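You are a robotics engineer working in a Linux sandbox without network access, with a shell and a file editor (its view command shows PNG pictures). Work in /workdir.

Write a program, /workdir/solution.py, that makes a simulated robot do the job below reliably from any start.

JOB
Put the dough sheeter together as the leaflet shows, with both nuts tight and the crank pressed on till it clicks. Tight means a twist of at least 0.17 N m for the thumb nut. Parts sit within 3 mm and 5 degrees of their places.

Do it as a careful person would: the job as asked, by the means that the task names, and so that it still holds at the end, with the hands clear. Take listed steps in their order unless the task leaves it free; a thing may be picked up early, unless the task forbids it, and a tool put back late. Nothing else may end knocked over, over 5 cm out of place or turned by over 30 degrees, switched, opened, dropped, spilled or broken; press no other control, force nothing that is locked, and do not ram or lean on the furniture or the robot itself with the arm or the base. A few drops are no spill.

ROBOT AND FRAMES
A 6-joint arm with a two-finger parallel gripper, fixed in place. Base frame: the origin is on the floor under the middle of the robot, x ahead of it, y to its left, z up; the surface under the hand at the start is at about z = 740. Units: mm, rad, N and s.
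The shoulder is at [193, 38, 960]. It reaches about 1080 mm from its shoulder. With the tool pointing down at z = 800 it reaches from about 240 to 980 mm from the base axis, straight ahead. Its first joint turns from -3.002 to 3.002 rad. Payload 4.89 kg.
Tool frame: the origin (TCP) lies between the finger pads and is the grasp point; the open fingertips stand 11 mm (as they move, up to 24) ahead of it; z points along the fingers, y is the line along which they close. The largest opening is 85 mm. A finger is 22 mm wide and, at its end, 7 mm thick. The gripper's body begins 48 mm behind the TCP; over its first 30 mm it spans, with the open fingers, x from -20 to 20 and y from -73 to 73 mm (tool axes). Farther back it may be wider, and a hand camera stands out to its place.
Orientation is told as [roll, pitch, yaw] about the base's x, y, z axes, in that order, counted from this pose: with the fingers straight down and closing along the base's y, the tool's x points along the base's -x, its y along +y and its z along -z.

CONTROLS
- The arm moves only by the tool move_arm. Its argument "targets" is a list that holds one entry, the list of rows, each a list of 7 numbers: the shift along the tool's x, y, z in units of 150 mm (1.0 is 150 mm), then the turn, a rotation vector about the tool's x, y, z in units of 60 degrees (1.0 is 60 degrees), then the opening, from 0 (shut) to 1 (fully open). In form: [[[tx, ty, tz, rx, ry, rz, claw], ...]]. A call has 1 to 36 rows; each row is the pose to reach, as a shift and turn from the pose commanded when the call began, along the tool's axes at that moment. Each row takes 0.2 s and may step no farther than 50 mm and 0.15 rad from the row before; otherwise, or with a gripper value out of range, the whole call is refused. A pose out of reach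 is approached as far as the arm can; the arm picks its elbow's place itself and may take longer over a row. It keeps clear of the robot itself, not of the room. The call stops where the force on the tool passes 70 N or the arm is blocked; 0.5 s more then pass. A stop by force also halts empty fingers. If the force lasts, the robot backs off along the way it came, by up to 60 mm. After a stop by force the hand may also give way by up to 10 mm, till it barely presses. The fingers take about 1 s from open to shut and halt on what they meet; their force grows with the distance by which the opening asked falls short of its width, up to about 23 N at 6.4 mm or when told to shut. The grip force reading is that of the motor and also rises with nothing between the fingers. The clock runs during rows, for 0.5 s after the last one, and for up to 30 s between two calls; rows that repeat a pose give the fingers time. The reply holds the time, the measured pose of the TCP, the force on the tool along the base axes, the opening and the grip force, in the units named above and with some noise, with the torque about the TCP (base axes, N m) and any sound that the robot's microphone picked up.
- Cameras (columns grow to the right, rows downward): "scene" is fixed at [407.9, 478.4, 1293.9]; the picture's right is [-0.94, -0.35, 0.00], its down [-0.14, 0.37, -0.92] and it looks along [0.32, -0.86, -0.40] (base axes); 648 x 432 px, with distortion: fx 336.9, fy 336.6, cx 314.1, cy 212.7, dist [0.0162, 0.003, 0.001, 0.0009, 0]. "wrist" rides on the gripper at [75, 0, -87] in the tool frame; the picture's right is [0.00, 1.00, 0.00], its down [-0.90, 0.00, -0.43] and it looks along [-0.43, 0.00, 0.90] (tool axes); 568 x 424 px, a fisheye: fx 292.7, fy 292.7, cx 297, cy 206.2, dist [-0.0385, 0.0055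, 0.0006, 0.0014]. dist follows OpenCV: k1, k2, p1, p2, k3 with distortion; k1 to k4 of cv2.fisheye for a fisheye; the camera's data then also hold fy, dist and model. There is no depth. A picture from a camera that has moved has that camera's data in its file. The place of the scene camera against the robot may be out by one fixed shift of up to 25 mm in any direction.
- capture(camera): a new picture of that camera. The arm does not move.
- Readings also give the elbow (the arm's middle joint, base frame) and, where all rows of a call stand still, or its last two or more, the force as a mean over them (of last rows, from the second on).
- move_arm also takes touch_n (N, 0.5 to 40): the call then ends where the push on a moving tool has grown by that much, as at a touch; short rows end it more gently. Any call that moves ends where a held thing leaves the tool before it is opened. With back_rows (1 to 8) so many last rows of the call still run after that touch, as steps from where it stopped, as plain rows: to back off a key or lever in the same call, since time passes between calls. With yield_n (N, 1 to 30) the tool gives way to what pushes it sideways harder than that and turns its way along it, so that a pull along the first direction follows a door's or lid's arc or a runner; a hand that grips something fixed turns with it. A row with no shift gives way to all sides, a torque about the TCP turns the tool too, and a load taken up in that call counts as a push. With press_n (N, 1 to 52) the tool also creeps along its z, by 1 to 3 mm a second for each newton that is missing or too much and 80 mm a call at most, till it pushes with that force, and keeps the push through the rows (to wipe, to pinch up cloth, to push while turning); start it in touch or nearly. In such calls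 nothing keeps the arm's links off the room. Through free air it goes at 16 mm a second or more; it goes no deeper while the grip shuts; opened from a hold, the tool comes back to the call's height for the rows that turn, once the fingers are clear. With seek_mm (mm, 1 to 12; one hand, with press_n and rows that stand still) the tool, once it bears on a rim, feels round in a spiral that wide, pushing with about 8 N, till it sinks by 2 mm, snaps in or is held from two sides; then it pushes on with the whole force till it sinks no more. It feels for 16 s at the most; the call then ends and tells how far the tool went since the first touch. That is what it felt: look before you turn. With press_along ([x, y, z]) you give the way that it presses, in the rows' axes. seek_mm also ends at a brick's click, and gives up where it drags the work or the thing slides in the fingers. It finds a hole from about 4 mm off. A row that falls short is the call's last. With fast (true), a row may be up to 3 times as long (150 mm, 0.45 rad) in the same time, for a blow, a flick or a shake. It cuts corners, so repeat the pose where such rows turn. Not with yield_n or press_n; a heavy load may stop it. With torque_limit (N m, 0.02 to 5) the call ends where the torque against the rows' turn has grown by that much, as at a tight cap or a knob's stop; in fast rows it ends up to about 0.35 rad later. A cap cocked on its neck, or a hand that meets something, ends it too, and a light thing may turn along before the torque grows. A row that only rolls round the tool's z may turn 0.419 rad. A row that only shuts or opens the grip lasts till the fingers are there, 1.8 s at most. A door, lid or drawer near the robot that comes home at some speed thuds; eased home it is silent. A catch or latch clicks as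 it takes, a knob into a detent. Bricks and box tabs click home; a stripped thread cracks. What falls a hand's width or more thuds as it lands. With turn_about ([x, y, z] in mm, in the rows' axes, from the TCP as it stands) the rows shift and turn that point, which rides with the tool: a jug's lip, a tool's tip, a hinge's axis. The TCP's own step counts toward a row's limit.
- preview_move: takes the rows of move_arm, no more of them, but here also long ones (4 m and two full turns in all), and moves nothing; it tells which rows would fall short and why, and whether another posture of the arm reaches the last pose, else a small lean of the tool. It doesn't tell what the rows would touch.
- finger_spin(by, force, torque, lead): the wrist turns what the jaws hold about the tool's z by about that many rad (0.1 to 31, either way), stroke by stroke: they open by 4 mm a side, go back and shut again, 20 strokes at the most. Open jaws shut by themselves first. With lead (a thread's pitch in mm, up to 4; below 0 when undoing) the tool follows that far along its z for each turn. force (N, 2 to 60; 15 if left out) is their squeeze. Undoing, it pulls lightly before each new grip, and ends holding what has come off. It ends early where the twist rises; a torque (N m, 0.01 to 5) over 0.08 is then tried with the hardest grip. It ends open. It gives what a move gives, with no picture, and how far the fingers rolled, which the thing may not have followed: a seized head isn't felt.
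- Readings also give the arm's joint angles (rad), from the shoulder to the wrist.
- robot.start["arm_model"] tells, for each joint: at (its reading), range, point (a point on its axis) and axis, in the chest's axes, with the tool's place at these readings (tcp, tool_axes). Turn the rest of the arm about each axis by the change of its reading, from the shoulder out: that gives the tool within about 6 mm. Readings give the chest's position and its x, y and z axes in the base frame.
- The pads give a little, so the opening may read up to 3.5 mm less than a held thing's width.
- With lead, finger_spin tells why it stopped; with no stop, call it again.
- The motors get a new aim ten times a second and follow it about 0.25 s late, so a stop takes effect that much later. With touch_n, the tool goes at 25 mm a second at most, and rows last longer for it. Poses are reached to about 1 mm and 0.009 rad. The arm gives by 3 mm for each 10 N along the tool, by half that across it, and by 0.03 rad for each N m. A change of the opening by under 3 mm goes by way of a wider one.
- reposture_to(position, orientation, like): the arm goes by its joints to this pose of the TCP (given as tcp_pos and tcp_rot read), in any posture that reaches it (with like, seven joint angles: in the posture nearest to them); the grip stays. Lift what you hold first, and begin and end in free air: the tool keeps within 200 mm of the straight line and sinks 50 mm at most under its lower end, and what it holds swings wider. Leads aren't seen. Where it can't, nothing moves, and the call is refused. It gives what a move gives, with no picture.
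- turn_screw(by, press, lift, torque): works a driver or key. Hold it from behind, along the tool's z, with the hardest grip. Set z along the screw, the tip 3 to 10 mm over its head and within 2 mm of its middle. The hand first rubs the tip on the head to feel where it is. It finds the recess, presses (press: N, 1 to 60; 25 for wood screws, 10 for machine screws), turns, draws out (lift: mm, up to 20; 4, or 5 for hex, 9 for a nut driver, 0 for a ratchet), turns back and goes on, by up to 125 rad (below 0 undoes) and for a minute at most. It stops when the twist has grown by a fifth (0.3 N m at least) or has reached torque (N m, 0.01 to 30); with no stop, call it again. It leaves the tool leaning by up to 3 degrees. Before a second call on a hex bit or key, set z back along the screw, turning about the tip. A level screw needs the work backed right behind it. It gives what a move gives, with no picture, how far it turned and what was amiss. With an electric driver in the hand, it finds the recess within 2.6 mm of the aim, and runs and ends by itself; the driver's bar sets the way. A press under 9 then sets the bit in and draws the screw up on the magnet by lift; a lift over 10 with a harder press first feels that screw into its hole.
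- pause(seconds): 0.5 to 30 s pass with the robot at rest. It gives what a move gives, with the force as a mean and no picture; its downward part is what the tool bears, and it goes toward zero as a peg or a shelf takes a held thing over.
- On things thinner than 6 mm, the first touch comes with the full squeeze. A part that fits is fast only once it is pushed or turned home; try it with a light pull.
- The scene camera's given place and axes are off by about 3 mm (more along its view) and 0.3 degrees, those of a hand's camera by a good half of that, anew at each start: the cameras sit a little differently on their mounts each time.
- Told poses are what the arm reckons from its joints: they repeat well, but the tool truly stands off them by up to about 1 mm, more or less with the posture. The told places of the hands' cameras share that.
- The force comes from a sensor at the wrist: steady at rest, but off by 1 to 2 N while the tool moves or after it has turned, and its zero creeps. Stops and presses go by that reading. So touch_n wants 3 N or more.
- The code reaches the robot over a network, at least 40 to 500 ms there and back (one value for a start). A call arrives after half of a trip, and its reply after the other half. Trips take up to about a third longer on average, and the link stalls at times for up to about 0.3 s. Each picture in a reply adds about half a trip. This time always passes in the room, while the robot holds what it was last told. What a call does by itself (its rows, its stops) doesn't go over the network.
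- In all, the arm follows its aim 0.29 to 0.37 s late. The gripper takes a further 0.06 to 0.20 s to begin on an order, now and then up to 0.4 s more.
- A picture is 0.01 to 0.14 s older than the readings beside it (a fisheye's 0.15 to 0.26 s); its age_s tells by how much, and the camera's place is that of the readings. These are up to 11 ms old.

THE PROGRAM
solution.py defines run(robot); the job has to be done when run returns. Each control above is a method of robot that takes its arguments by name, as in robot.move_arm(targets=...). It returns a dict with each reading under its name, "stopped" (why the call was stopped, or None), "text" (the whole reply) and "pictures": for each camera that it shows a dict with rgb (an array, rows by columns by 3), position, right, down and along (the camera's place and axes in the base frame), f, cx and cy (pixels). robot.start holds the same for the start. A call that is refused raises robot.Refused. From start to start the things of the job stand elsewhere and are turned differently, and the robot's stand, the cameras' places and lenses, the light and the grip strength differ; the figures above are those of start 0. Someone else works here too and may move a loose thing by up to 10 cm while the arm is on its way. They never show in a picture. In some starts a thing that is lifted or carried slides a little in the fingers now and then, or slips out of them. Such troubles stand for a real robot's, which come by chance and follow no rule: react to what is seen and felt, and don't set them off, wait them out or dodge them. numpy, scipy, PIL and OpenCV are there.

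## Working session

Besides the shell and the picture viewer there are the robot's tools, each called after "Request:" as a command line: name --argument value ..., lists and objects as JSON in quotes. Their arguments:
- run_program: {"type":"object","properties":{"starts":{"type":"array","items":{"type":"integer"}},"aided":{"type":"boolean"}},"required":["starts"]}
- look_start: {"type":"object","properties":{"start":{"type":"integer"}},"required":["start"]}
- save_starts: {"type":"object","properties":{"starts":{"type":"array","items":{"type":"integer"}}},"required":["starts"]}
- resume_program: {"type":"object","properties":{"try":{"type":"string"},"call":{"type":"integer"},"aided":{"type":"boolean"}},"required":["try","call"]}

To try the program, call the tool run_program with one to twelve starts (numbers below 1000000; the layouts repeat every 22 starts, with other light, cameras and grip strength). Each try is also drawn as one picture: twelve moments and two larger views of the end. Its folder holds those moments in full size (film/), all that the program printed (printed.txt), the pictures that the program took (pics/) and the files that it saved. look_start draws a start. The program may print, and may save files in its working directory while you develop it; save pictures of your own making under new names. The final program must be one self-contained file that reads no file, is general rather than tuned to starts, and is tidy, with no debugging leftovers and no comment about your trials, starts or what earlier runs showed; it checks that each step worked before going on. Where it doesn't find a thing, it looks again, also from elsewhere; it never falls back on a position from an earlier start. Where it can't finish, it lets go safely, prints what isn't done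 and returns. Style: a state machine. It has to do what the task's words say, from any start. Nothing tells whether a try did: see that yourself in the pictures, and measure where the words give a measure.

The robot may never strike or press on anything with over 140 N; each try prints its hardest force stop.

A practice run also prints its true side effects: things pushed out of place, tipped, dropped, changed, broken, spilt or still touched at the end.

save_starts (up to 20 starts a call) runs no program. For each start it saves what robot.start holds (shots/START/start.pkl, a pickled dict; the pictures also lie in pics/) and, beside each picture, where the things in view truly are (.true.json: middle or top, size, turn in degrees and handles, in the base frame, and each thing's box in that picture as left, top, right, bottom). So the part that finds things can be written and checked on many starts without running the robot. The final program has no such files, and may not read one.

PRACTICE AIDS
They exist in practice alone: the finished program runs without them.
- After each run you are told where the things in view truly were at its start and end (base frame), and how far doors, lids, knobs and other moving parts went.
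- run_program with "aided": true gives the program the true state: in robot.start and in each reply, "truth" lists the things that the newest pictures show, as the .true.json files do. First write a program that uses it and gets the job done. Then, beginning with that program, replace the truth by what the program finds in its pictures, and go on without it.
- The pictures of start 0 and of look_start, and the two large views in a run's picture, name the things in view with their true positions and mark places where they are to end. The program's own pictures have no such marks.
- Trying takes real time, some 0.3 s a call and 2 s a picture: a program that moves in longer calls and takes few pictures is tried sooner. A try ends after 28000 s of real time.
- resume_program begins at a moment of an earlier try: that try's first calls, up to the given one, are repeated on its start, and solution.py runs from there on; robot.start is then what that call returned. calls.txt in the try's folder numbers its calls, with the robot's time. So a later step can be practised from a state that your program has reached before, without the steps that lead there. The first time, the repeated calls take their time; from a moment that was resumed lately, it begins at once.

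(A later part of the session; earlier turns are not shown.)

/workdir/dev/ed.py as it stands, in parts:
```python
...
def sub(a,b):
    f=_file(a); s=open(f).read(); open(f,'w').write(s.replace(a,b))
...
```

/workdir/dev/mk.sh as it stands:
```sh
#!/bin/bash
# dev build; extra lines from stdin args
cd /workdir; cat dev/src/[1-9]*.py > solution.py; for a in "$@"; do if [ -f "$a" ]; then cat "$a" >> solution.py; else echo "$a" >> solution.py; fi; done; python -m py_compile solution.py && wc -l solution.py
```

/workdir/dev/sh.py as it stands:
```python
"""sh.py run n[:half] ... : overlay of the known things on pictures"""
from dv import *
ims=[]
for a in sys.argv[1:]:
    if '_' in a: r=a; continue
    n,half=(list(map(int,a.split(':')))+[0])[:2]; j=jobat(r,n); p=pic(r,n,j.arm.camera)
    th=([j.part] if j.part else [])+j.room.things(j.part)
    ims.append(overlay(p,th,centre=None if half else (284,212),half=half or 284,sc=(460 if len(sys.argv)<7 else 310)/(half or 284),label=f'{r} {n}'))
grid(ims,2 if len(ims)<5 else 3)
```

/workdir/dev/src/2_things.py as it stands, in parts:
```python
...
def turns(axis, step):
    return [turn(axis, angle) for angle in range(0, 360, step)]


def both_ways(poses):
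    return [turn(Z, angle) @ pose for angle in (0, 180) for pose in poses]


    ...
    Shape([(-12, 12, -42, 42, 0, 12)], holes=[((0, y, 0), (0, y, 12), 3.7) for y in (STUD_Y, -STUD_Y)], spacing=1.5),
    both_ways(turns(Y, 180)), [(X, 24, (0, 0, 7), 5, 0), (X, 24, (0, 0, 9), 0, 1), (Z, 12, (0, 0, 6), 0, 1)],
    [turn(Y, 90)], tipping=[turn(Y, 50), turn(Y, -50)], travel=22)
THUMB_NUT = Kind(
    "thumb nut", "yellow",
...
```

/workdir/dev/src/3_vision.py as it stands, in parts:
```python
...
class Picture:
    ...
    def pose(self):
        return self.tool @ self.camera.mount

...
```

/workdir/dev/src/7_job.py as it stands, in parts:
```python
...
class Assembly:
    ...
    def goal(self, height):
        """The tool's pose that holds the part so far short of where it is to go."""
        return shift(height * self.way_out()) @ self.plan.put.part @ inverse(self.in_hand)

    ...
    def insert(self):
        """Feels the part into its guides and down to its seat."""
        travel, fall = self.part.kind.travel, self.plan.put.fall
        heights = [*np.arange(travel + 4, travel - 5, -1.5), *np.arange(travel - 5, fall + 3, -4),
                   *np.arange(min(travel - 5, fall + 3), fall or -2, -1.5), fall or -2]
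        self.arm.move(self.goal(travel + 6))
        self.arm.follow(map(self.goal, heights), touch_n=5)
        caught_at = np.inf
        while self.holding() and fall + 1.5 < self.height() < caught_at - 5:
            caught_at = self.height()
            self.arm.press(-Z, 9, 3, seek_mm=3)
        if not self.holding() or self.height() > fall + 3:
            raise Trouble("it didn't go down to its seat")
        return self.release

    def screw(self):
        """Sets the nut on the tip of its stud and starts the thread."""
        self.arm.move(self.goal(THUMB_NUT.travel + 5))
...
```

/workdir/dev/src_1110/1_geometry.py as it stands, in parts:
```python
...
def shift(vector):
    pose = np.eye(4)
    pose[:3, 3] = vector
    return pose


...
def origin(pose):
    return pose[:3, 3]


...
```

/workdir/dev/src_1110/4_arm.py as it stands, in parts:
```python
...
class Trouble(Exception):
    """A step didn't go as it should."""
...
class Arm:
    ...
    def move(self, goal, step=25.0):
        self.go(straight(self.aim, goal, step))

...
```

```bash
cd /workdir/dev; cat inject.py; cat ed.py; cat > e1.py <<'E'
from ed import *
sub('''    both_ways(turns(Y, 180)), [(X, 24, (0, 0, 7), 5, 0), (X, 24, (0, 0, 9), 0, 1), (Z, 12, (0, 0, 6), 0, 1)],
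''','''    both_ways(turns(Y, 180)),
    [(X, 24, (0, 0, 7), 5, 0), (X, 24, (0, 0, 7), 2.5, 0.5), (X, 24, (0, 0, 9), 0, 1.5), (Z, 12, (0, 0, 6), 0, 1)],
''')
sub('''            raise Trouble("it didn't go down to its seat")
''','''            raise Trouble("it didn't go down to its seat")
        if self.part.kind.rolls:  # leave the same room for the blocks at both of its ends
            across = self.room.frame.pose[:3, 0]
            self.arm.move(shift(across * (across @ (origin(self.goal(0)) - origin(self.arm.aim)))) @ self.arm.aim)
''')
E
python e1.py
```

```text
# fault injection: parts are let go in mid carry, to practise the recovery
def SCRIPT(job, R):
    seed = int(abs(R.start['tcp_pos'][0] * 10 + R.start['tcp_pos'][1] * 7)) + SEED; rng = np.random.default_rng(seed)
    names, drops = GROUPS[seed % len(GROUPS)]
    STEPS[:] = [s for s in STEPS if any(n in s.name for n in names)]; job.step = STEPS[0]
    due = {s for s in STEPS if any(n in s.name for n in drops)}; print('group', seed % len(GROUPS))
    go, finish = job.arm.go, job.finish
    def dropping(poses):
        if R.tag == 'carry' and job.step in due and job.plan.final:
            due.remove(job.step); steps = [p for a, b in zip([job.arm.aim, *poses], poses) for p in straight(a, b, 45)]
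            far = [i for i, p in enumerate(steps) if job.part.kind.shape.hull.at(shift((0, 0, 760 - p[2, 3])) @ p @ job.in_hand).gap(job.room.frame.hull, 99) > NEAR]
            k = int(rng.choice([i for i in far if i < 16] or [1])); rows = []
            for i, p in enumerate(steps[:k + 3]):
                q = inverse(job.arm.aim) @ p; rows.append([*origin(q) / 150, *rotation_vector(q) / 60, (i >= k) * min(85, job.plan.grip.width + 10) / 85])
            job.arm.call('move_arm', targets=[np.array(rows).tolist()]); job.arm.set_opening(0)
            raise Trouble('DROP row %d' % k)
        return go(poses)
    type(job.arm).go = lambda self, poses: dropping(poses)
    def go_on():
        if job.to_do() and not job.laden():
            bad = job.to_do()[0]; print('FAILED', bad.name)
            free = ('pan', 'table', 'guard', 'crank', 'top', 'nut'); after = STEPS[STEPS.index(bad) + 1:]
            lost = [bad] + ([] if any(n in bad.name for n in free) else [s for s in after if ('nut' in s.name if 'cap' in bad.name else not any(n in s.name for n in ('guard', 'cap', 'nut')))])
            STEPS[:] = [s for s in STEPS if s not in lost]; job.room.missing.clear()
            if job.to_do(): return job.choose
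        return finish()
    job.finish = go_on
    job.run(job.survey)
import glob
def _file(a):
    fs=[f for f in glob.glob('/workdir/dev/src/*.py') if a in open(f).read()]
    assert len(fs)==1 and open(fs[0]).read().count(a)==1,('not unique/missing',a[:80],fs); return fs[0]
def sub(a,b):
    f=_file(a); s=open(f).read(); open(f,'w').write(s.replace(a,b))
def between(a,b,new):
    """replace from a up to (not including) the next b"""
    f=_file(a); s=open(f).read(); i=s.index(a); j=s.index(b,i+len(a)) if b else len(s); open(f,'w').write(s[:i]+new+s[j:])
```

```bash
cd /workdir/dev; export OMP_NUM_THREADS=1; ./mk.sh dev/inject.py "SEED=1; NEAR=30; GROUPS=[(('pan','table','guard','left cap','left thumb'),('pan','table','guard','cap','nut')),(('bed','drive','gap','plain','left top'),('right bed','drive','left gap','plain','top')),(('bed','drive','crank','guard','left cap'),('left bed','crank','guard','cap'))]"; cd ..; python -c "import runpy; runpy.run_path('solution.py')"; df -h /workdir | tail -1
```

```text
1804 solution.py
/dev/vda        252G  7.2G   74G   9% /
```

Request:
run_program --starts '[22,23,24,25,26,27,28,29,30]'

```text
start 22: the program ran to its end; ended at 696 s after 232 calls; force stops 0; side effects: none; picture: runs/027_start22/film.png
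truly, at the start (base frame, mm): feed table middle [756.0, -346.0, 789.0], turned -127.0 degrees; take-off table middle [663.0, -314.0, 772.0], turned -137.0 degrees; flour pan middle [441.0, -848.0, 751.0], turned -174.0 degrees; bed block middle [878.0, -218.0, 751.0], turned -4.0 degrees; bed block middle [271.0, -442.0, 751.0], turned 109.0 degrees; gap block middle [878.0, -363.0, 761.0], turned 41.0 degrees; gap block middle [223.0, -497.0, 761.0], turned -96.0 degrees; top block middle [349.0, -624.0, 750.0], turned 172.0 degrees; top block middle [152.0, -543.0, 750.0], turned -11.0 degrees; plain roller middle [656.0, -180.0, 774.0], turned -44.0 degrees; drive roller middle [592.0, -138.0, 774.0], turned -34.0 degrees; finger guard middle [391.0, -669.0, 776.0], turned -136.0 degrees; cap bar middle [165.0, -607.0, 746.0], turned 131.0 degrees; cap bar middle [109.0, -691.0, 746.0], turned 59.0 degrees; thumb nut middle [430.0, -279.0, 748.0], turned -2.0 degrees; thumb nut middle [332.0, -542.0, 748.0], turned -139.0 degrees
truly, at the end (base frame, mm): feed table middle [756.0, -346.0, 789.0], turned -127.0 degrees; take-off table middle [663.0, -314.0, 772.0], turned -137.0 degrees; flour pan middle [441.0, -848.0, 751.0], turned -174.0 degrees; bed block middle [425.0, -515.0, 811.0], turned -135.0 degrees; bed block middle [565.0, -375.0, 811.0], turned 45.0 degrees; gap block middle [878.0, -363.0, 761.0], turned 41.0 degrees; gap block middle [223.0, -497.0, 761.0], turned -96.0 degrees; top block middle [351.0, -623.0, 750.0], turned 173.0 degrees; top block middle [152.0, -543.0, 750.0], turned -11.0 degrees; plain roller middle [657.0, -181.0, 774.0], turned -46.0 degrees; drive roller middle [484.0, -456.0, 822.0], turned -45.0 degrees; finger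 guard middle [515.0, -466.0, 882.0], turned -135.0 degrees; cap bar middle [565.0, -376.0, 894.0], turned -135.0 degrees; cap bar middle [109.0, -691.0, 746.0], turned 59.0 degrees; thumb nut middle [430.0, -279.0, 748.0], turned -2.0 degrees; thumb nut middle [332.0, -542.0, 748.0], turned -139.0 degrees
group 2
left bed block: DROP row 3
right bed block: it has been moved
finger guard: DROP row 1
left cap bar: DROP row 0
crank: DROP row 13
crank: it didn't click
The dough sheeter is put together.

start 23: the program ran to its end; ended at 812 s after 259 calls; force stops 0; side effects: none; picture: runs/027_start23/film.png
truly, at the start (base frame, mm): feed table middle [788.0, -372.0, 789.0], turned 121.0 degrees; take-off table middle [645.0, -275.0, 772.0], turned -135.0 degrees; flour pan middle [338.0, -623.0, 751.0], turned -130.0 degrees; bed block middle [861.0, -163.0, 751.0], turned -46.0 degrees; bed block middle [164.0, -669.0, 751.0], turned -59.0 degrees; gap block middle [869.0, -300.0, 761.0], turned -7.0 degrees; gap block middle [437.0, -828.0, 761.0], turned -75.0 degrees; top block middle [200.0, -489.0, 750.0], turned -157.0 degrees; top block middle [465.0, -735.0, 750.0], turned -170.0 degrees; plain roller middle [662.0, -136.0, 774.0], turned -43.0 degrees; drive roller middle [597.0, -95.0, 774.0], turned -33.0 degrees; finger guard middle [389.0, -707.0, 776.0], turned -135.0 degrees; cap bar middle [315.0, -524.0, 746.0], turned -161.0 degrees; cap bar middle [303.0, -799.0, 746.0], turned 45.0 degrees; thumb nut middle [241.0, -537.0, 748.0], turned 165.0 degrees; thumb nut middle [167.0, -598.0, 748.0], turned -66.0 degrees
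truly, at the end (base frame, mm): feed table middle [789.0, -379.0, 789.0], turned 123.0 degrees; take-off table middle [840.0, -45.0, 769.0], turned 90.0 degrees; flour pan middle [338.0, -623.0, 751.0], turned -130.0 degrees; bed block middle [424.0, -516.0, 811.0], turned -135.0 degrees; gap block middle [565.0, -375.0, 843.0], turned -135.0 degrees; gap block middle [425.0, -516.0, 843.0], turned -135.0 degrees; top block middle [565.0, -375.0, 875.0], turned -135.0 degrees; top block middle [465.0, -735.0, 750.0], turned -170.0 degrees; plain roller middle [495.0, -445.0, 865.0], turned 135.0 degrees; drive roller middle [484.0, -457.0, 822.0], turned -45.0 degrees; finger guard middle [389.0, -707.0, 776.0], turned -135.0 degrees; cap bar middle [315.0, -524.0, 746.0], turned -161.0 degrees; cap bar middle [303.0, -799.0, 746.0], turned 45.0 degrees; thumb nut middle [241.0, -537.0, 748.0], turned 165.0 degrees; thumb nut middle [167.0, -598.0, 748.0], turned -66.0 degrees; crank middle [124.0, -763.0, 775.0], turned -173.0 degrees
group 1
right bed block: DROP row 9
drive roller: DROP row 0
left gap block: DROP row 3
plain roller: DROP row 8
left top block: DROP row 1
The dough sheeter is put together.

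start 24: the program ran to its end; ended at 1111 s after 322 calls; force stops 0; side effects: none; picture: runs/027_start24/film.png
truly, at the start (base frame, mm): feed table middle [777.0, -595.0, 789.0], turned 159.0 degrees; take-off table middle [692.0, -469.0, 772.0], turned -125.0 degrees; flour pan middle [268.0, -851.0, 751.0], turned 49.0 degrees; bed block middle [850.0, -364.0, 751.0], turned -33.0 degrees; bed block middle [289.0, -671.0, 751.0], turned -153.0 degrees; gap block middle [816.0, -511.0, 761.0], turned 50.0 degrees; gap block middle [337.0, -725.0, 761.0], turned 15.0 degrees; top block middle [348.0, -524.0, 750.0], turned 19.0 degrees; top block middle [116.0, -910.0, 750.0], turned -125.0 degrees; plain roller middle [593.0, -365.0, 774.0], turned -47.0 degrees; drive roller middle [531.0, -320.0, 774.0], turned -37.0 degrees; finger guard middle [367.0, -904.0, 776.0], turned -131.0 degrees; cap bar middle [156.0, -692.0, 746.0], turned 110.0 degrees; cap bar middle [167.0, -819.0, 746.0], turned -47.0 degrees; thumb nut middle [643.0, -674.0, 748.0], turned 46.0 degrees; thumb nut middle [535.0, -748.0, 748.0], turned 86.0 degrees
truly, at the end (base frame, mm): feed table middle [777.0, -595.0, 789.0], turned 159.0 degrees; take-off table middle [692.0, -469.0, 772.0], turned -125.0 degrees; flour pan middle [267.0, -855.0, 751.0], turned 49.0 degrees; bed block middle [389.0, -693.0, 811.0], turned -135.0 degrees; bed block middle [529.0, -552.0, 811.0], turned -135.0 degrees; gap block middle [816.0, -511.0, 761.0], turned 50.0 degrees; gap block middle [362.0, -705.0, 761.0], turned 46.0 degrees; top block middle [348.0, -524.0, 750.0], turned 19.0 degrees; top block middle [116.0, -910.0, 750.0], turned -125.0 degrees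; plain roller middle [593.0, -366.0, 774.0], turned -49.0 degrees; drive roller middle [446.0, -635.0, 822.0], turned -45.0 degrees; finger guard middle [383.0, -926.0, 757.0], turned -131.0 degrees; cap bar middle [530.0, -552.0, 894.0], turned -135.0 degrees; cap bar middle [167.0, -819.0, 746.0], turned -47.0 degrees; thumb nut middle [643.0, -674.0, 748.0], turned 46.0 degrees; thumb nut middle [535.0, -748.0, 748.0], turned 86.0 degrees
group 2
left bed block: DROP row 1
finger guard: DROP row 4
finger guard: there is no way to grip it
finger guard: there is no way to grip it
finger guard: there is no way to grip it
finger guard: there is no way to grip it
finger guard: there is no way to grip it
finger guard: there is no way to grip it
finger guard: there is no way to grip it
finger guard: there is no way to grip it
finger guard: there is no way to grip it
FAILED finger guard
left cap bar: DROP row 5
crank: DROP row 5
crank: it didn't click
crank: it has slid far in the fingers
crank: it has slid far in the fingers
crank: it has slid far in the fingers
crank: it didn't click
crank: it has slid in the fingers
FAILED crank
The dough sheeter is put together.

start 25: the program ran to its end; ended at 766 s after 223 calls; force stops 0; side effects: none; picture: runs/027_start25/film.png
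truly, at the start (base frame, mm): feed table middle [707.0, -425.0, 789.0], turned -48.0 degrees; take-off table middle [614.0, -517.0, 772.0], turned 51.0 degrees; flour pan middle [199.0, -746.0, 751.0], turned -136.0 degrees; bed block middle [546.0, -433.0, 751.0], turned -37.0 degrees; bed block middle [446.0, -638.0, 751.0], turned 107.0 degrees; gap block middle [740.0, -331.0, 761.0], turned -149.0 degrees; gap block middle [356.0, -806.0, 761.0], turned -123.0 degrees; top block middle [61.0, -849.0, 750.0], turned -94.0 degrees; top block middle [36.0, -739.0, 750.0], turned -73.0 degrees; plain roller middle [560.0, -267.0, 774.0], turned -62.0 degrees; drive roller middle [511.0, -207.0, 774.0], turned -52.0 degrees; finger guard middle [234.0, -799.0, 776.0], turned -137.0 degrees; cap bar middle [133.0, -520.0, 746.0], turned -125.0 degrees; cap bar middle [91.0, -653.0, 746.0], turned -110.0 degrees; thumb nut middle [236.0, -375.0, 748.0], turned 79.0 degrees; thumb nut middle [169.0, -607.0, 748.0], turned 170.0 degrees
truly, at the end (base frame, mm): feed table middle [393.0, -556.0, 803.0], turned -135.0 degrees; take-off table middle [314.0, -477.0, 786.0], turned 45.0 degrees; flour pan middle [354.0, -516.0, 765.0], turned -135.0 degrees; bed block middle [546.0, -433.0, 751.0], turned -37.0 degrees; bed block middle [446.0, -638.0, 751.0], turned 107.0 degrees; gap block middle [740.0, -331.0, 761.0], turned -149.0 degrees; gap block middle [356.0, -806.0, 761.0], turned -123.0 degrees; top block middle [61.0, -849.0, 750.0], turned -94.0 degrees; top block middle [36.0, -739.0, 750.0], turned -73.0 degrees; plain roller middle [560.0, -267.0, 774.0], turned -62.0 degrees; drive roller middle [511.0, -207.0, 774.0], turned -52.0 degrees; finger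 guard middle [373.0, -536.0, 882.0], turned -135.0 degrees; cap bar middle [423.0, -446.0, 894.0], turned -135.0 degrees; cap bar middle [91.0, -653.0, 746.0], turned -110.0 degrees; thumb nut middle [403.0, -426.0, 908.0], turned 88.0 degrees; thumb nut middle [169.0, -607.0, 748.0], turned 170.0 degrees
group 0
flour pan: DROP row 9
take-off table: DROP row 7
feed table: DROP row 1
finger guard: DROP row 2
left cap bar: DROP row 1
left thumb nut: DROP row 1
The dough sheeter is put together.

start 26: the program ran to its end; ended at 753 s after 259 calls; force stops 0; side effects: none; picture: runs/027_start26/film.png
truly, at the start (base frame, mm): feed table middle [703.0, -513.0, 789.0], turned -47.0 degrees; take-off table middle [616.0, -413.0, 772.0], turned -133.0 degrees; flour pan middle [247.0, -775.0, 751.0], turned -135.0 degrees; bed block middle [797.0, -404.0, 751.0], turned -130.0 degrees; bed block middle [482.0, -772.0, 751.0], turned 169.0 degrees; gap block middle [527.0, -707.0, 761.0], turned 152.0 degrees; gap block middle [101.0, -638.0, 761.0], turned -51.0 degrees; top block middle [121.0, -885.0, 750.0], turned -6.0 degrees; top block middle [151.0, -725.0, 750.0], turned 167.0 degrees; plain roller middle [563.0, -310.0, 774.0], turned -47.0 degrees; drive roller middle [501.0, -265.0, 774.0], turned -37.0 degrees; finger guard middle [254.0, -867.0, 776.0], turned -143.0 degrees; cap bar middle [225.0, -659.0, 746.0], turned -147.0 degrees; cap bar middle [324.0, -958.0, 746.0], turned 145.0 degrees; thumb nut middle [148.0, -600.0, 748.0], turned -145.0 degrees; thumb nut middle [260.0, -544.0, 748.0], turned -59.0 degrees
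truly, at the end (base frame, mm): feed table middle [703.0, -513.0, 789.0], turned -47.0 degrees; take-off table middle [616.0, -413.0, 772.0], turned -133.0 degrees; flour pan middle [247.0, -775.0, 751.0], turned -135.0 degrees; bed block middle [354.0, -657.0, 811.0], turned -135.0 degrees; gap block middle [354.0, -657.0, 843.0], turned -135.0 degrees; gap block middle [494.0, -516.0, 843.0], turned -135.0 degrees; top block middle [121.0, -885.0, 750.0], turned -6.0 degrees; top block middle [494.0, -516.0, 875.0], turned -135.0 degrees; plain roller middle [425.0, -586.0, 865.0], turned 135.0 degrees; drive roller middle [411.0, -599.0, 822.0], turned 135.0 degrees; finger guard middle [254.0, -867.0, 776.0], turned -143.0 degrees; cap bar middle [225.0, -659.0, 746.0], turned -147.0 degrees; cap bar middle [324.0, -958.0, 746.0], turned 145.0 degrees; thumb nut middle [148.0, -600.0, 748.0], turned -145.0 degrees; thumb nut middle [260.0, -544.0, 748.0], turned -59.0 degrees; crank middle [55.0, -760.0, 775.0], turned -117.0 degrees
group 1
right bed block: DROP row 2
right bed block: stopped in row 5: the held thing left the tool; the commanded pose is now the measured one
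drive roller: DROP row 6
left gap block: DROP row 2
plain roller: DROP row 4
left top block: DROP row 3
The dough sheeter is put together.

start 27: the program ran to its end; ended at 925 s after 259 calls; force stops 0; side effects: sheeter out was dropped, not set down; sheeter feed was dropped, not set down; sheeter pan was dropped, not set down; sheeter bar0 was dropped, not set down; picture: runs/027_start27/film.png
truly, at the start (base frame, mm): feed table middle [874.0, -367.0, 789.0], turned -131.0 degrees; take-off table middle [762.0, -337.0, 772.0], turned 43.0 degrees; flour pan middle [410.0, -717.0, 751.0], turned -122.0 degrees; bed block middle [778.0, -461.0, 751.0], turned -2.0 degrees; bed block middle [398.0, -449.0, 751.0], turned -121.0 degrees; gap block middle [1042.0, -355.0, 761.0], turned -123.0 degrees; gap block middle [639.0, -701.0, 761.0], turned -106.0 degrees; top block middle [361.0, -578.0, 750.0], turned 21.0 degrees; top block middle [539.0, -892.0, 750.0], turned 14.0 degrees; plain roller middle [715.0, -264.0, 774.0], turned -48.0 degrees; drive roller middle [654.0, -218.0, 774.0], turned -38.0 degrees; finger guard middle [454.0, -790.0, 776.0], turned -140.0 degrees; cap bar middle [143.0, -697.0, 746.0], turned 3.0 degrees; cap bar middle [320.0, -673.0, 746.0], turned 124.0 degrees; thumb nut middle [695.0, -604.0, 748.0], turned -6.0 degrees; thumb nut middle [257.0, -531.0, 748.0], turned -159.0 degrees
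truly, at the end (base frame, mm): feed table middle [605.0, -556.0, 803.0], turned 45.0 degrees; take-off table middle [526.0, -477.0, 786.0], turned -135.0 degrees; flour pan middle [566.0, -516.0, 765.0], turned 45.0 degrees; bed block middle [747.0, -520.0, 751.0], turned 145.0 degrees; bed block middle [398.0, -449.0, 751.0], turned -121.0 degrees; gap block middle [1042.0, -355.0, 761.0], turned -123.0 degrees; gap block middle [639.0, -701.0, 761.0], turned -106.0 degrees; top block middle [361.0, -578.0, 750.0], turned 21.0 degrees; top block middle [539.0, -892.0, 750.0], turned 14.0 degrees; plain roller middle [715.0, -264.0, 774.0], turned -48.0 degrees; drive roller middle [654.0, -218.0, 774.0], turned -38.0 degrees; finger guard middle [586.0, -536.0, 882.0], turned -135.0 degrees; cap bar middle [636.0, -446.0, 894.0], turned 45.0 degrees; cap bar middle [320.0, -673.0, 746.0], turned 124.0 degrees; thumb nut middle [695.0, -604.0, 748.0], turned -6.0 degrees; thumb nut middle [615.0, -426.0, 908.0], turned -79.0 degrees
group 0
flour pan: DROP row 6
take-off table: DROP row 9
feed table: DROP row 10
finger guard: DROP row 1
left cap bar: DROP row 14
left thumb nut: DROP row 0
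The dough sheeter is put together.

start 28: the program ran to its end; ended at 1465 s after 433 calls; force stops 0; side effects: none; picture: runs/027_start28/film.png
truly, at the start (base frame, mm): feed table middle [561.0, -608.0, 789.0], turned -141.0 degrees; take-off table middle [644.0, -383.0, 772.0], turned -21.0 degrees; flour pan middle [258.0, -705.0, 751.0], turned -131.0 degrees; bed block middle [768.0, -288.0, 751.0], turned 135.0 degrees; bed block middle [427.0, -785.0, 751.0], turned 119.0 degrees; gap block middle [788.0, -440.0, 761.0], turned -42.0 degrees; gap block middle [328.0, -361.0, 761.0], turned 164.0 degrees; top block middle [121.0, -792.0, 750.0], turned -61.0 degrees; top block middle [39.0, -807.0, 750.0], turned -24.0 degrees; plain roller middle [583.0, -227.0, 774.0], turned -44.0 degrees; drive roller middle [518.0, -186.0, 774.0], turned -34.0 degrees; finger guard middle [318.0, -778.0, 776.0], turned -135.0 degrees; cap bar middle [191.0, -477.0, 746.0], turned 116.0 degrees; cap bar middle [151.0, -664.0, 746.0], turned 66.0 degrees; thumb nut middle [178.0, -587.0, 748.0], turned -27.0 degrees; thumb nut middle [433.0, -710.0, 748.0], turned -41.0 degrees
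truly, at the end (base frame, mm): feed table middle [561.0, -608.0, 789.0], turned -141.0 degrees; take-off table middle [644.0, -383.0, 772.0], turned -21.0 degrees; flour pan middle [251.0, -699.0, 751.0], turned -137.0 degrees; bed block middle [495.0, -446.0, 811.0], turned 45.0 degrees; bed block middle [354.0, -586.0, 811.0], turned -135.0 degrees; gap block middle [788.0, -440.0, 761.0], turned -42.0 degrees; gap block middle [328.0, -361.0, 761.0], turned 164.0 degrees; plain roller middle [583.0, -227.0, 774.0], turned 133.0 degrees; drive roller middle [412.0, -528.0, 822.0], turned 135.0 degrees; finger guard middle [444.0, -536.0, 882.0], turned 45.0 degrees; cap bar middle [495.0, -446.0, 894.0], turned -135.0 degrees; thumb nut middle [433.0, -710.0, 748.0], turned -41.0 degrees; crank middle [796.0, -264.0, 775.0], turned -178.0 degrees; roller rest middle [556.0, -200.0, 756.0], turned -136.0 degrees
group 2
left bed block: DROP row 4
finger guard: DROP row 4
finger guard: it has been moved
left cap bar: DROP row 6
crank: DROP row 3
crank: it can't be made out
crank: it can't be made out
crank: it can't be made out
crank: it can't be made out
crank: it can't be made out
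crank: it can't be made out
crank: it can't be made out
crank: it can't be made out
FAILED crank
The dough sheeter is put together.

start 29: the program ran to its end; ended at 635 s after 170 calls; force stops 0; side effects: none; picture: runs/027_start29/film.png
truly, at the start (base frame, mm): feed table middle [785.0, -329.0, 789.0], turned -120.0 degrees; take-off table middle [627.0, -247.0, 772.0], turned -134.0 degrees; flour pan middle [448.0, -671.0, 751.0], turned 46.0 degrees; bed block middle [800.0, -144.0, 751.0], turned 47.0 degrees; bed block middle [309.0, -299.0, 751.0], turned -77.0 degrees; gap block middle [666.0, -463.0, 761.0], turned -1.0 degrees; gap block middle [226.0, -669.0, 761.0], turned 114.0 degrees; top block middle [147.0, -720.0, 750.0], turned -44.0 degrees; top block middle [-17.0, -667.0, 750.0], turned 100.0 degrees; plain roller middle [589.0, -167.0, 774.0], turned -47.0 degrees; drive roller middle [527.0, -122.0, 774.0], turned -37.0 degrees; finger guard middle [327.0, -704.0, 776.0], turned -134.0 degrees; cap bar middle [284.0, -610.0, 746.0], turned 34.0 degrees; cap bar middle [187.0, -493.0, 746.0], turned -79.0 degrees; thumb nut middle [138.0, -443.0, 748.0], turned 2.0 degrees; thumb nut middle [240.0, -384.0, 748.0], turned -135.0 degrees
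truly, at the end (base frame, mm): feed table middle [785.0, -329.0, 789.0], turned -120.0 degrees; take-off table middle [814.0, -131.0, 772.0], turned -180.0 degrees; flour pan middle [448.0, -671.0, 751.0], turned 46.0 degrees; bed block middle [354.0, -515.0, 811.0], turned 44.0 degrees; bed block middle [494.0, -375.0, 811.0], turned -135.0 degrees; gap block middle [666.0, -463.0, 761.0], turned -1.0 degrees; gap block middle [226.0, -669.0, 761.0], turned 114.0 degrees; top block middle [147.0, -720.0, 750.0], turned -44.0 degrees; top block middle [-17.0, -667.0, 750.0], turned 100.0 degrees; plain roller middle [589.0, -167.0, 774.0], turned 132.0 degrees; drive roller middle [546.0, -152.0, 770.0], turned 132.0 degrees; finger guard middle [327.0, -704.0, 776.0], turned -134.0 degrees; cap bar middle [284.0, -610.0, 746.0], turned 34.0 degrees; cap bar middle [187.0, -493.0, 746.0], turned -79.0 degrees; thumb nut middle [138.0, -443.0, 748.0], turned 2.0 degrees; thumb nut middle [240.0, -384.0, 748.0], turned -135.0 degrees
group 1
right bed block: DROP row 11
drive roller: DROP row 6
drive roller: there is no way to grip it
drive roller: there is no way to grip it
drive roller: there is no way to grip it
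drive roller: there is no way to grip it
drive roller: there is no way to grip it
drive roller: there is no way to grip it
drive roller: there is no way to grip it
drive roller: there is no way to grip it
FAILED drive roller
The dough sheeter is put together.

start 30: the program ran to its end; ended at 703 s after 179 calls; force stops 0; side effects: none; picture: runs/027_start30/film.png
truly, at the start (base frame, mm): feed table middle [614.0, -571.0, 789.0], turned -116.0 degrees; take-off table middle [781.0, -412.0, 772.0], turned -77.0 degrees; flour pan middle [310.0, -703.0, 751.0], turned -127.0 degrees; bed block middle [732.0, -257.0, 751.0], turned -170.0 degrees; bed block middle [189.0, -704.0, 751.0], turned -45.0 degrees; gap block middle [767.0, -186.0, 761.0], turned -20.0 degrees; gap block middle [501.0, -667.0, 761.0], turned 136.0 degrees; top block middle [237.0, -660.0, 750.0], turned -115.0 degrees; top block middle [283.0, -621.0, 750.0], turned 53.0 degrees; plain roller middle [605.0, -225.0, 774.0], turned -42.0 degrees; drive roller middle [539.0, -186.0, 774.0], turned -32.0 degrees; finger guard middle [399.0, -756.0, 776.0], turned -143.0 degrees; cap bar middle [206.0, -575.0, 746.0], turned 155.0 degrees; cap bar middle [316.0, -395.0, 746.0], turned 148.0 degrees; thumb nut middle [396.0, -309.0, 748.0], turned -139.0 degrees; thumb nut middle [110.0, -566.0, 748.0], turned 70.0 degrees
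truly, at the end (base frame, mm): feed table middle [614.0, -571.0, 789.0], turned -116.0 degrees; take-off table middle [781.0, -412.0, 772.0], turned -77.0 degrees; flour pan middle [310.0, -703.0, 751.0], turned -127.0 degrees; bed block middle [354.0, -586.0, 811.0], turned -135.0 degrees; bed block middle [494.0, -446.0, 811.0], turned 45.0 degrees; gap block middle [767.0, -186.0, 761.0], turned -20.0 degrees; gap block middle [501.0, -667.0, 761.0], turned 136.0 degrees; top block middle [237.0, -660.0, 750.0], turned -115.0 degrees; top block middle [283.0, -621.0, 750.0], turned 53.0 degrees; plain roller middle [608.0, -229.0, 774.0], turned -42.0 degrees; drive roller middle [549.0, -230.0, 770.0], turned 141.0 degrees; finger guard middle [399.0, -756.0, 776.0], turned -143.0 degrees; cap bar middle [206.0, -575.0, 746.0], turned 155.0 degrees; cap bar middle [316.0, -395.0, 746.0], turned 148.0 degrees; thumb nut middle [648.0, -397.0, 748.0], turned -147.0 degrees; thumb nut middle [110.0, -566.0, 748.0], turned 70.0 degrees
group 1
right bed block: it has been moved
right bed block: DROP row 4
drive roller: DROP row 7
drive roller: there is no way to grip it
drive roller: there is no way to grip it
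drive roller: there is no way to grip it
drive roller: there is no way to grip it
drive roller: there is no way to grip it
drive roller: there is no way to grip it
drive roller: there is no way to grip it
drive roller: there is no way to grip it
FAILED drive roller
The dough sheeter is put together.
```

```bash
cd /workdir/dev; export OMP_NUM_THREADS=1; for s in 29 30 24; do ls ../runs/027_start$s/pic_*examine* | sed 's/.*pic_//; s/_.*//' | tr '\n' ' '; echo; grep -n "TROUBLE" -A1 ../runs/027_start$s/log.txt | grep -v "^--" | paste - - | cut -c1-130 | head -20; done
```

```text
060 062 064 092 094 096 109 111 113 117 119 121 125 127 129 133 135 137 141 143 145 149 151 153 157 159 161 165 167 169 
300:TROUBLE DROP row 11	301-RECOVER [right bed block] call 56 cpu 42
589:TROUBLE DROP row 6	590-RECOVER [drive roller] call 88 cpu 62
1048:TROUBLE there is no way to grip it	1049-RECOVER [drive roller] call 113 cpu 110
1270:TROUBLE there is no way to grip it	1271-RECOVER [drive roller] call 121 cpu 132
1492:TROUBLE there is no way to grip it	1493-RECOVER [drive roller] call 129 cpu 155
1711:TROUBLE there is no way to grip it	1712-RECOVER [drive roller] call 137 cpu 177
1961:TROUBLE there is no way to grip it	1962-RECOVER [drive roller] call 145 cpu 208
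2186:TROUBLE there is no way to grip it	2187-RECOVER [drive roller] call 153 cpu 232
2408:TROUBLE there is no way to grip it	2409-RECOVER [drive roller] call 161 cpu 254
2658:TROUBLE there is no way to grip it	2659-RECOVER [drive roller] call 169 cpu 279
069 071 073 101 103 105 118 120 122 126 128 130 134 136 138 142 144 146 150 152 154 158 160 162 166 168 170 174 176 178 
398:TROUBLE it has been moved	399-RECOVER [right bed block] call 56 cpu 51
432:TROUBLE DROP row 4	433-RECOVER [right bed block] call 65 cpu 54
743:TROUBLE DROP row 7	744-RECOVER [drive roller] call 97 cpu 70
1345:TROUBLE there is no way to grip it	1346-RECOVER [drive roller] call 122 cpu 131
1619:TROUBLE there is no way to grip it	1620-RECOVER [drive roller] call 130 cpu 157
1896:TROUBLE there is no way to grip it	1897-RECOVER [drive roller] call 138 cpu 185
2176:TROUBLE there is no way to grip it	2177-RECOVER [drive roller] call 146 cpu 216
2450:TROUBLE there is no way to grip it	2451-RECOVER [drive roller] call 154 cpu 242
2724:TROUBLE there is no way to grip it	2725-RECOVER [drive roller] call 162 cpu 268
2998:TROUBLE there is no way to grip it	2999-RECOVER [drive roller] call 170 cpu 293
3281:TROUBLE there is no way to grip it	3282-RECOVER [drive roller] call 178 cpu 319
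045 047 049 109 111 113 117 119 121 125 127 129 133 135 137 141 143 145 149 151 153 157 159 161 165 167 169 173 175 177 190 192 194 233 235 237 251 253 255 
241:TROUBLE DROP row 1	242-RECOVER [left bed block] call 41 cpu 39
728:TROUBLE DROP row 4	729-RECOVER [finger guard] call 105 cpu 67
916:TROUBLE there is no way to grip it	917-RECOVER [finger guard] call 113 cpu 80
1106:TROUBLE there is no way to grip it	1107-RECOVER [finger guard] call 121 cpu 93
1293:TROUBLE there is no way to grip it	1294-RECOVER [finger guard] call 129 cpu 106
1483:TROUBLE there is no way to grip it	1484-RECOVER [finger guard] call 137 cpu 118
1673:TROUBLE there is no way to grip it	1674-RECOVER [finger guard] call 145 cpu 132
1863:TROUBLE there is no way to grip it	1864-RECOVER [finger guard] call 153 cpu 146
2053:TROUBLE there is no way to grip it	2054-RECOVER [finger guard] call 161 cpu 161
2240:TROUBLE there is no way to grip it	2241-RECOVER [finger guard] call 169 cpu 173
2433:TROUBLE there is no way to grip it	2434-RECOVER [finger guard] call 177 cpu 187
2478:TROUBLE DROP row 5	2479-RECOVER [left cap bar] call 186 cpu 188
2788:TROUBLE DROP row 5	2789-RECOVER [crank] call 229 cpu 202
3544:TROUBLE it didn't click	3545-RECOVER [crank] call 275 cpu 247
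3558:TROUBLE it has slid far in the fingers	3559-RECOVER [crank] call 277 cpu 248
3631:TROUBLE it has slid far in the fingers	3632-RECOVER [crank] call 291 cpu 249
3645:TROUBLE it has slid far in the fingers	3646-RECOVER [crank] call 293 cpu 250
3726:TROUBLE it didn't click	3727-RECOVER [crank] call 314 cpu 251
3740:TROUBLE it has slid in the fingers	3741-RECOVER [crank] call 316 cpu 252
```

```bash
cd /workdir/dev; export OMP_NUM_THREADS=1; python sh.py 027_start29 109 113 027_start30 118 122 027_start24 117 121
```

```text
(no output)
```

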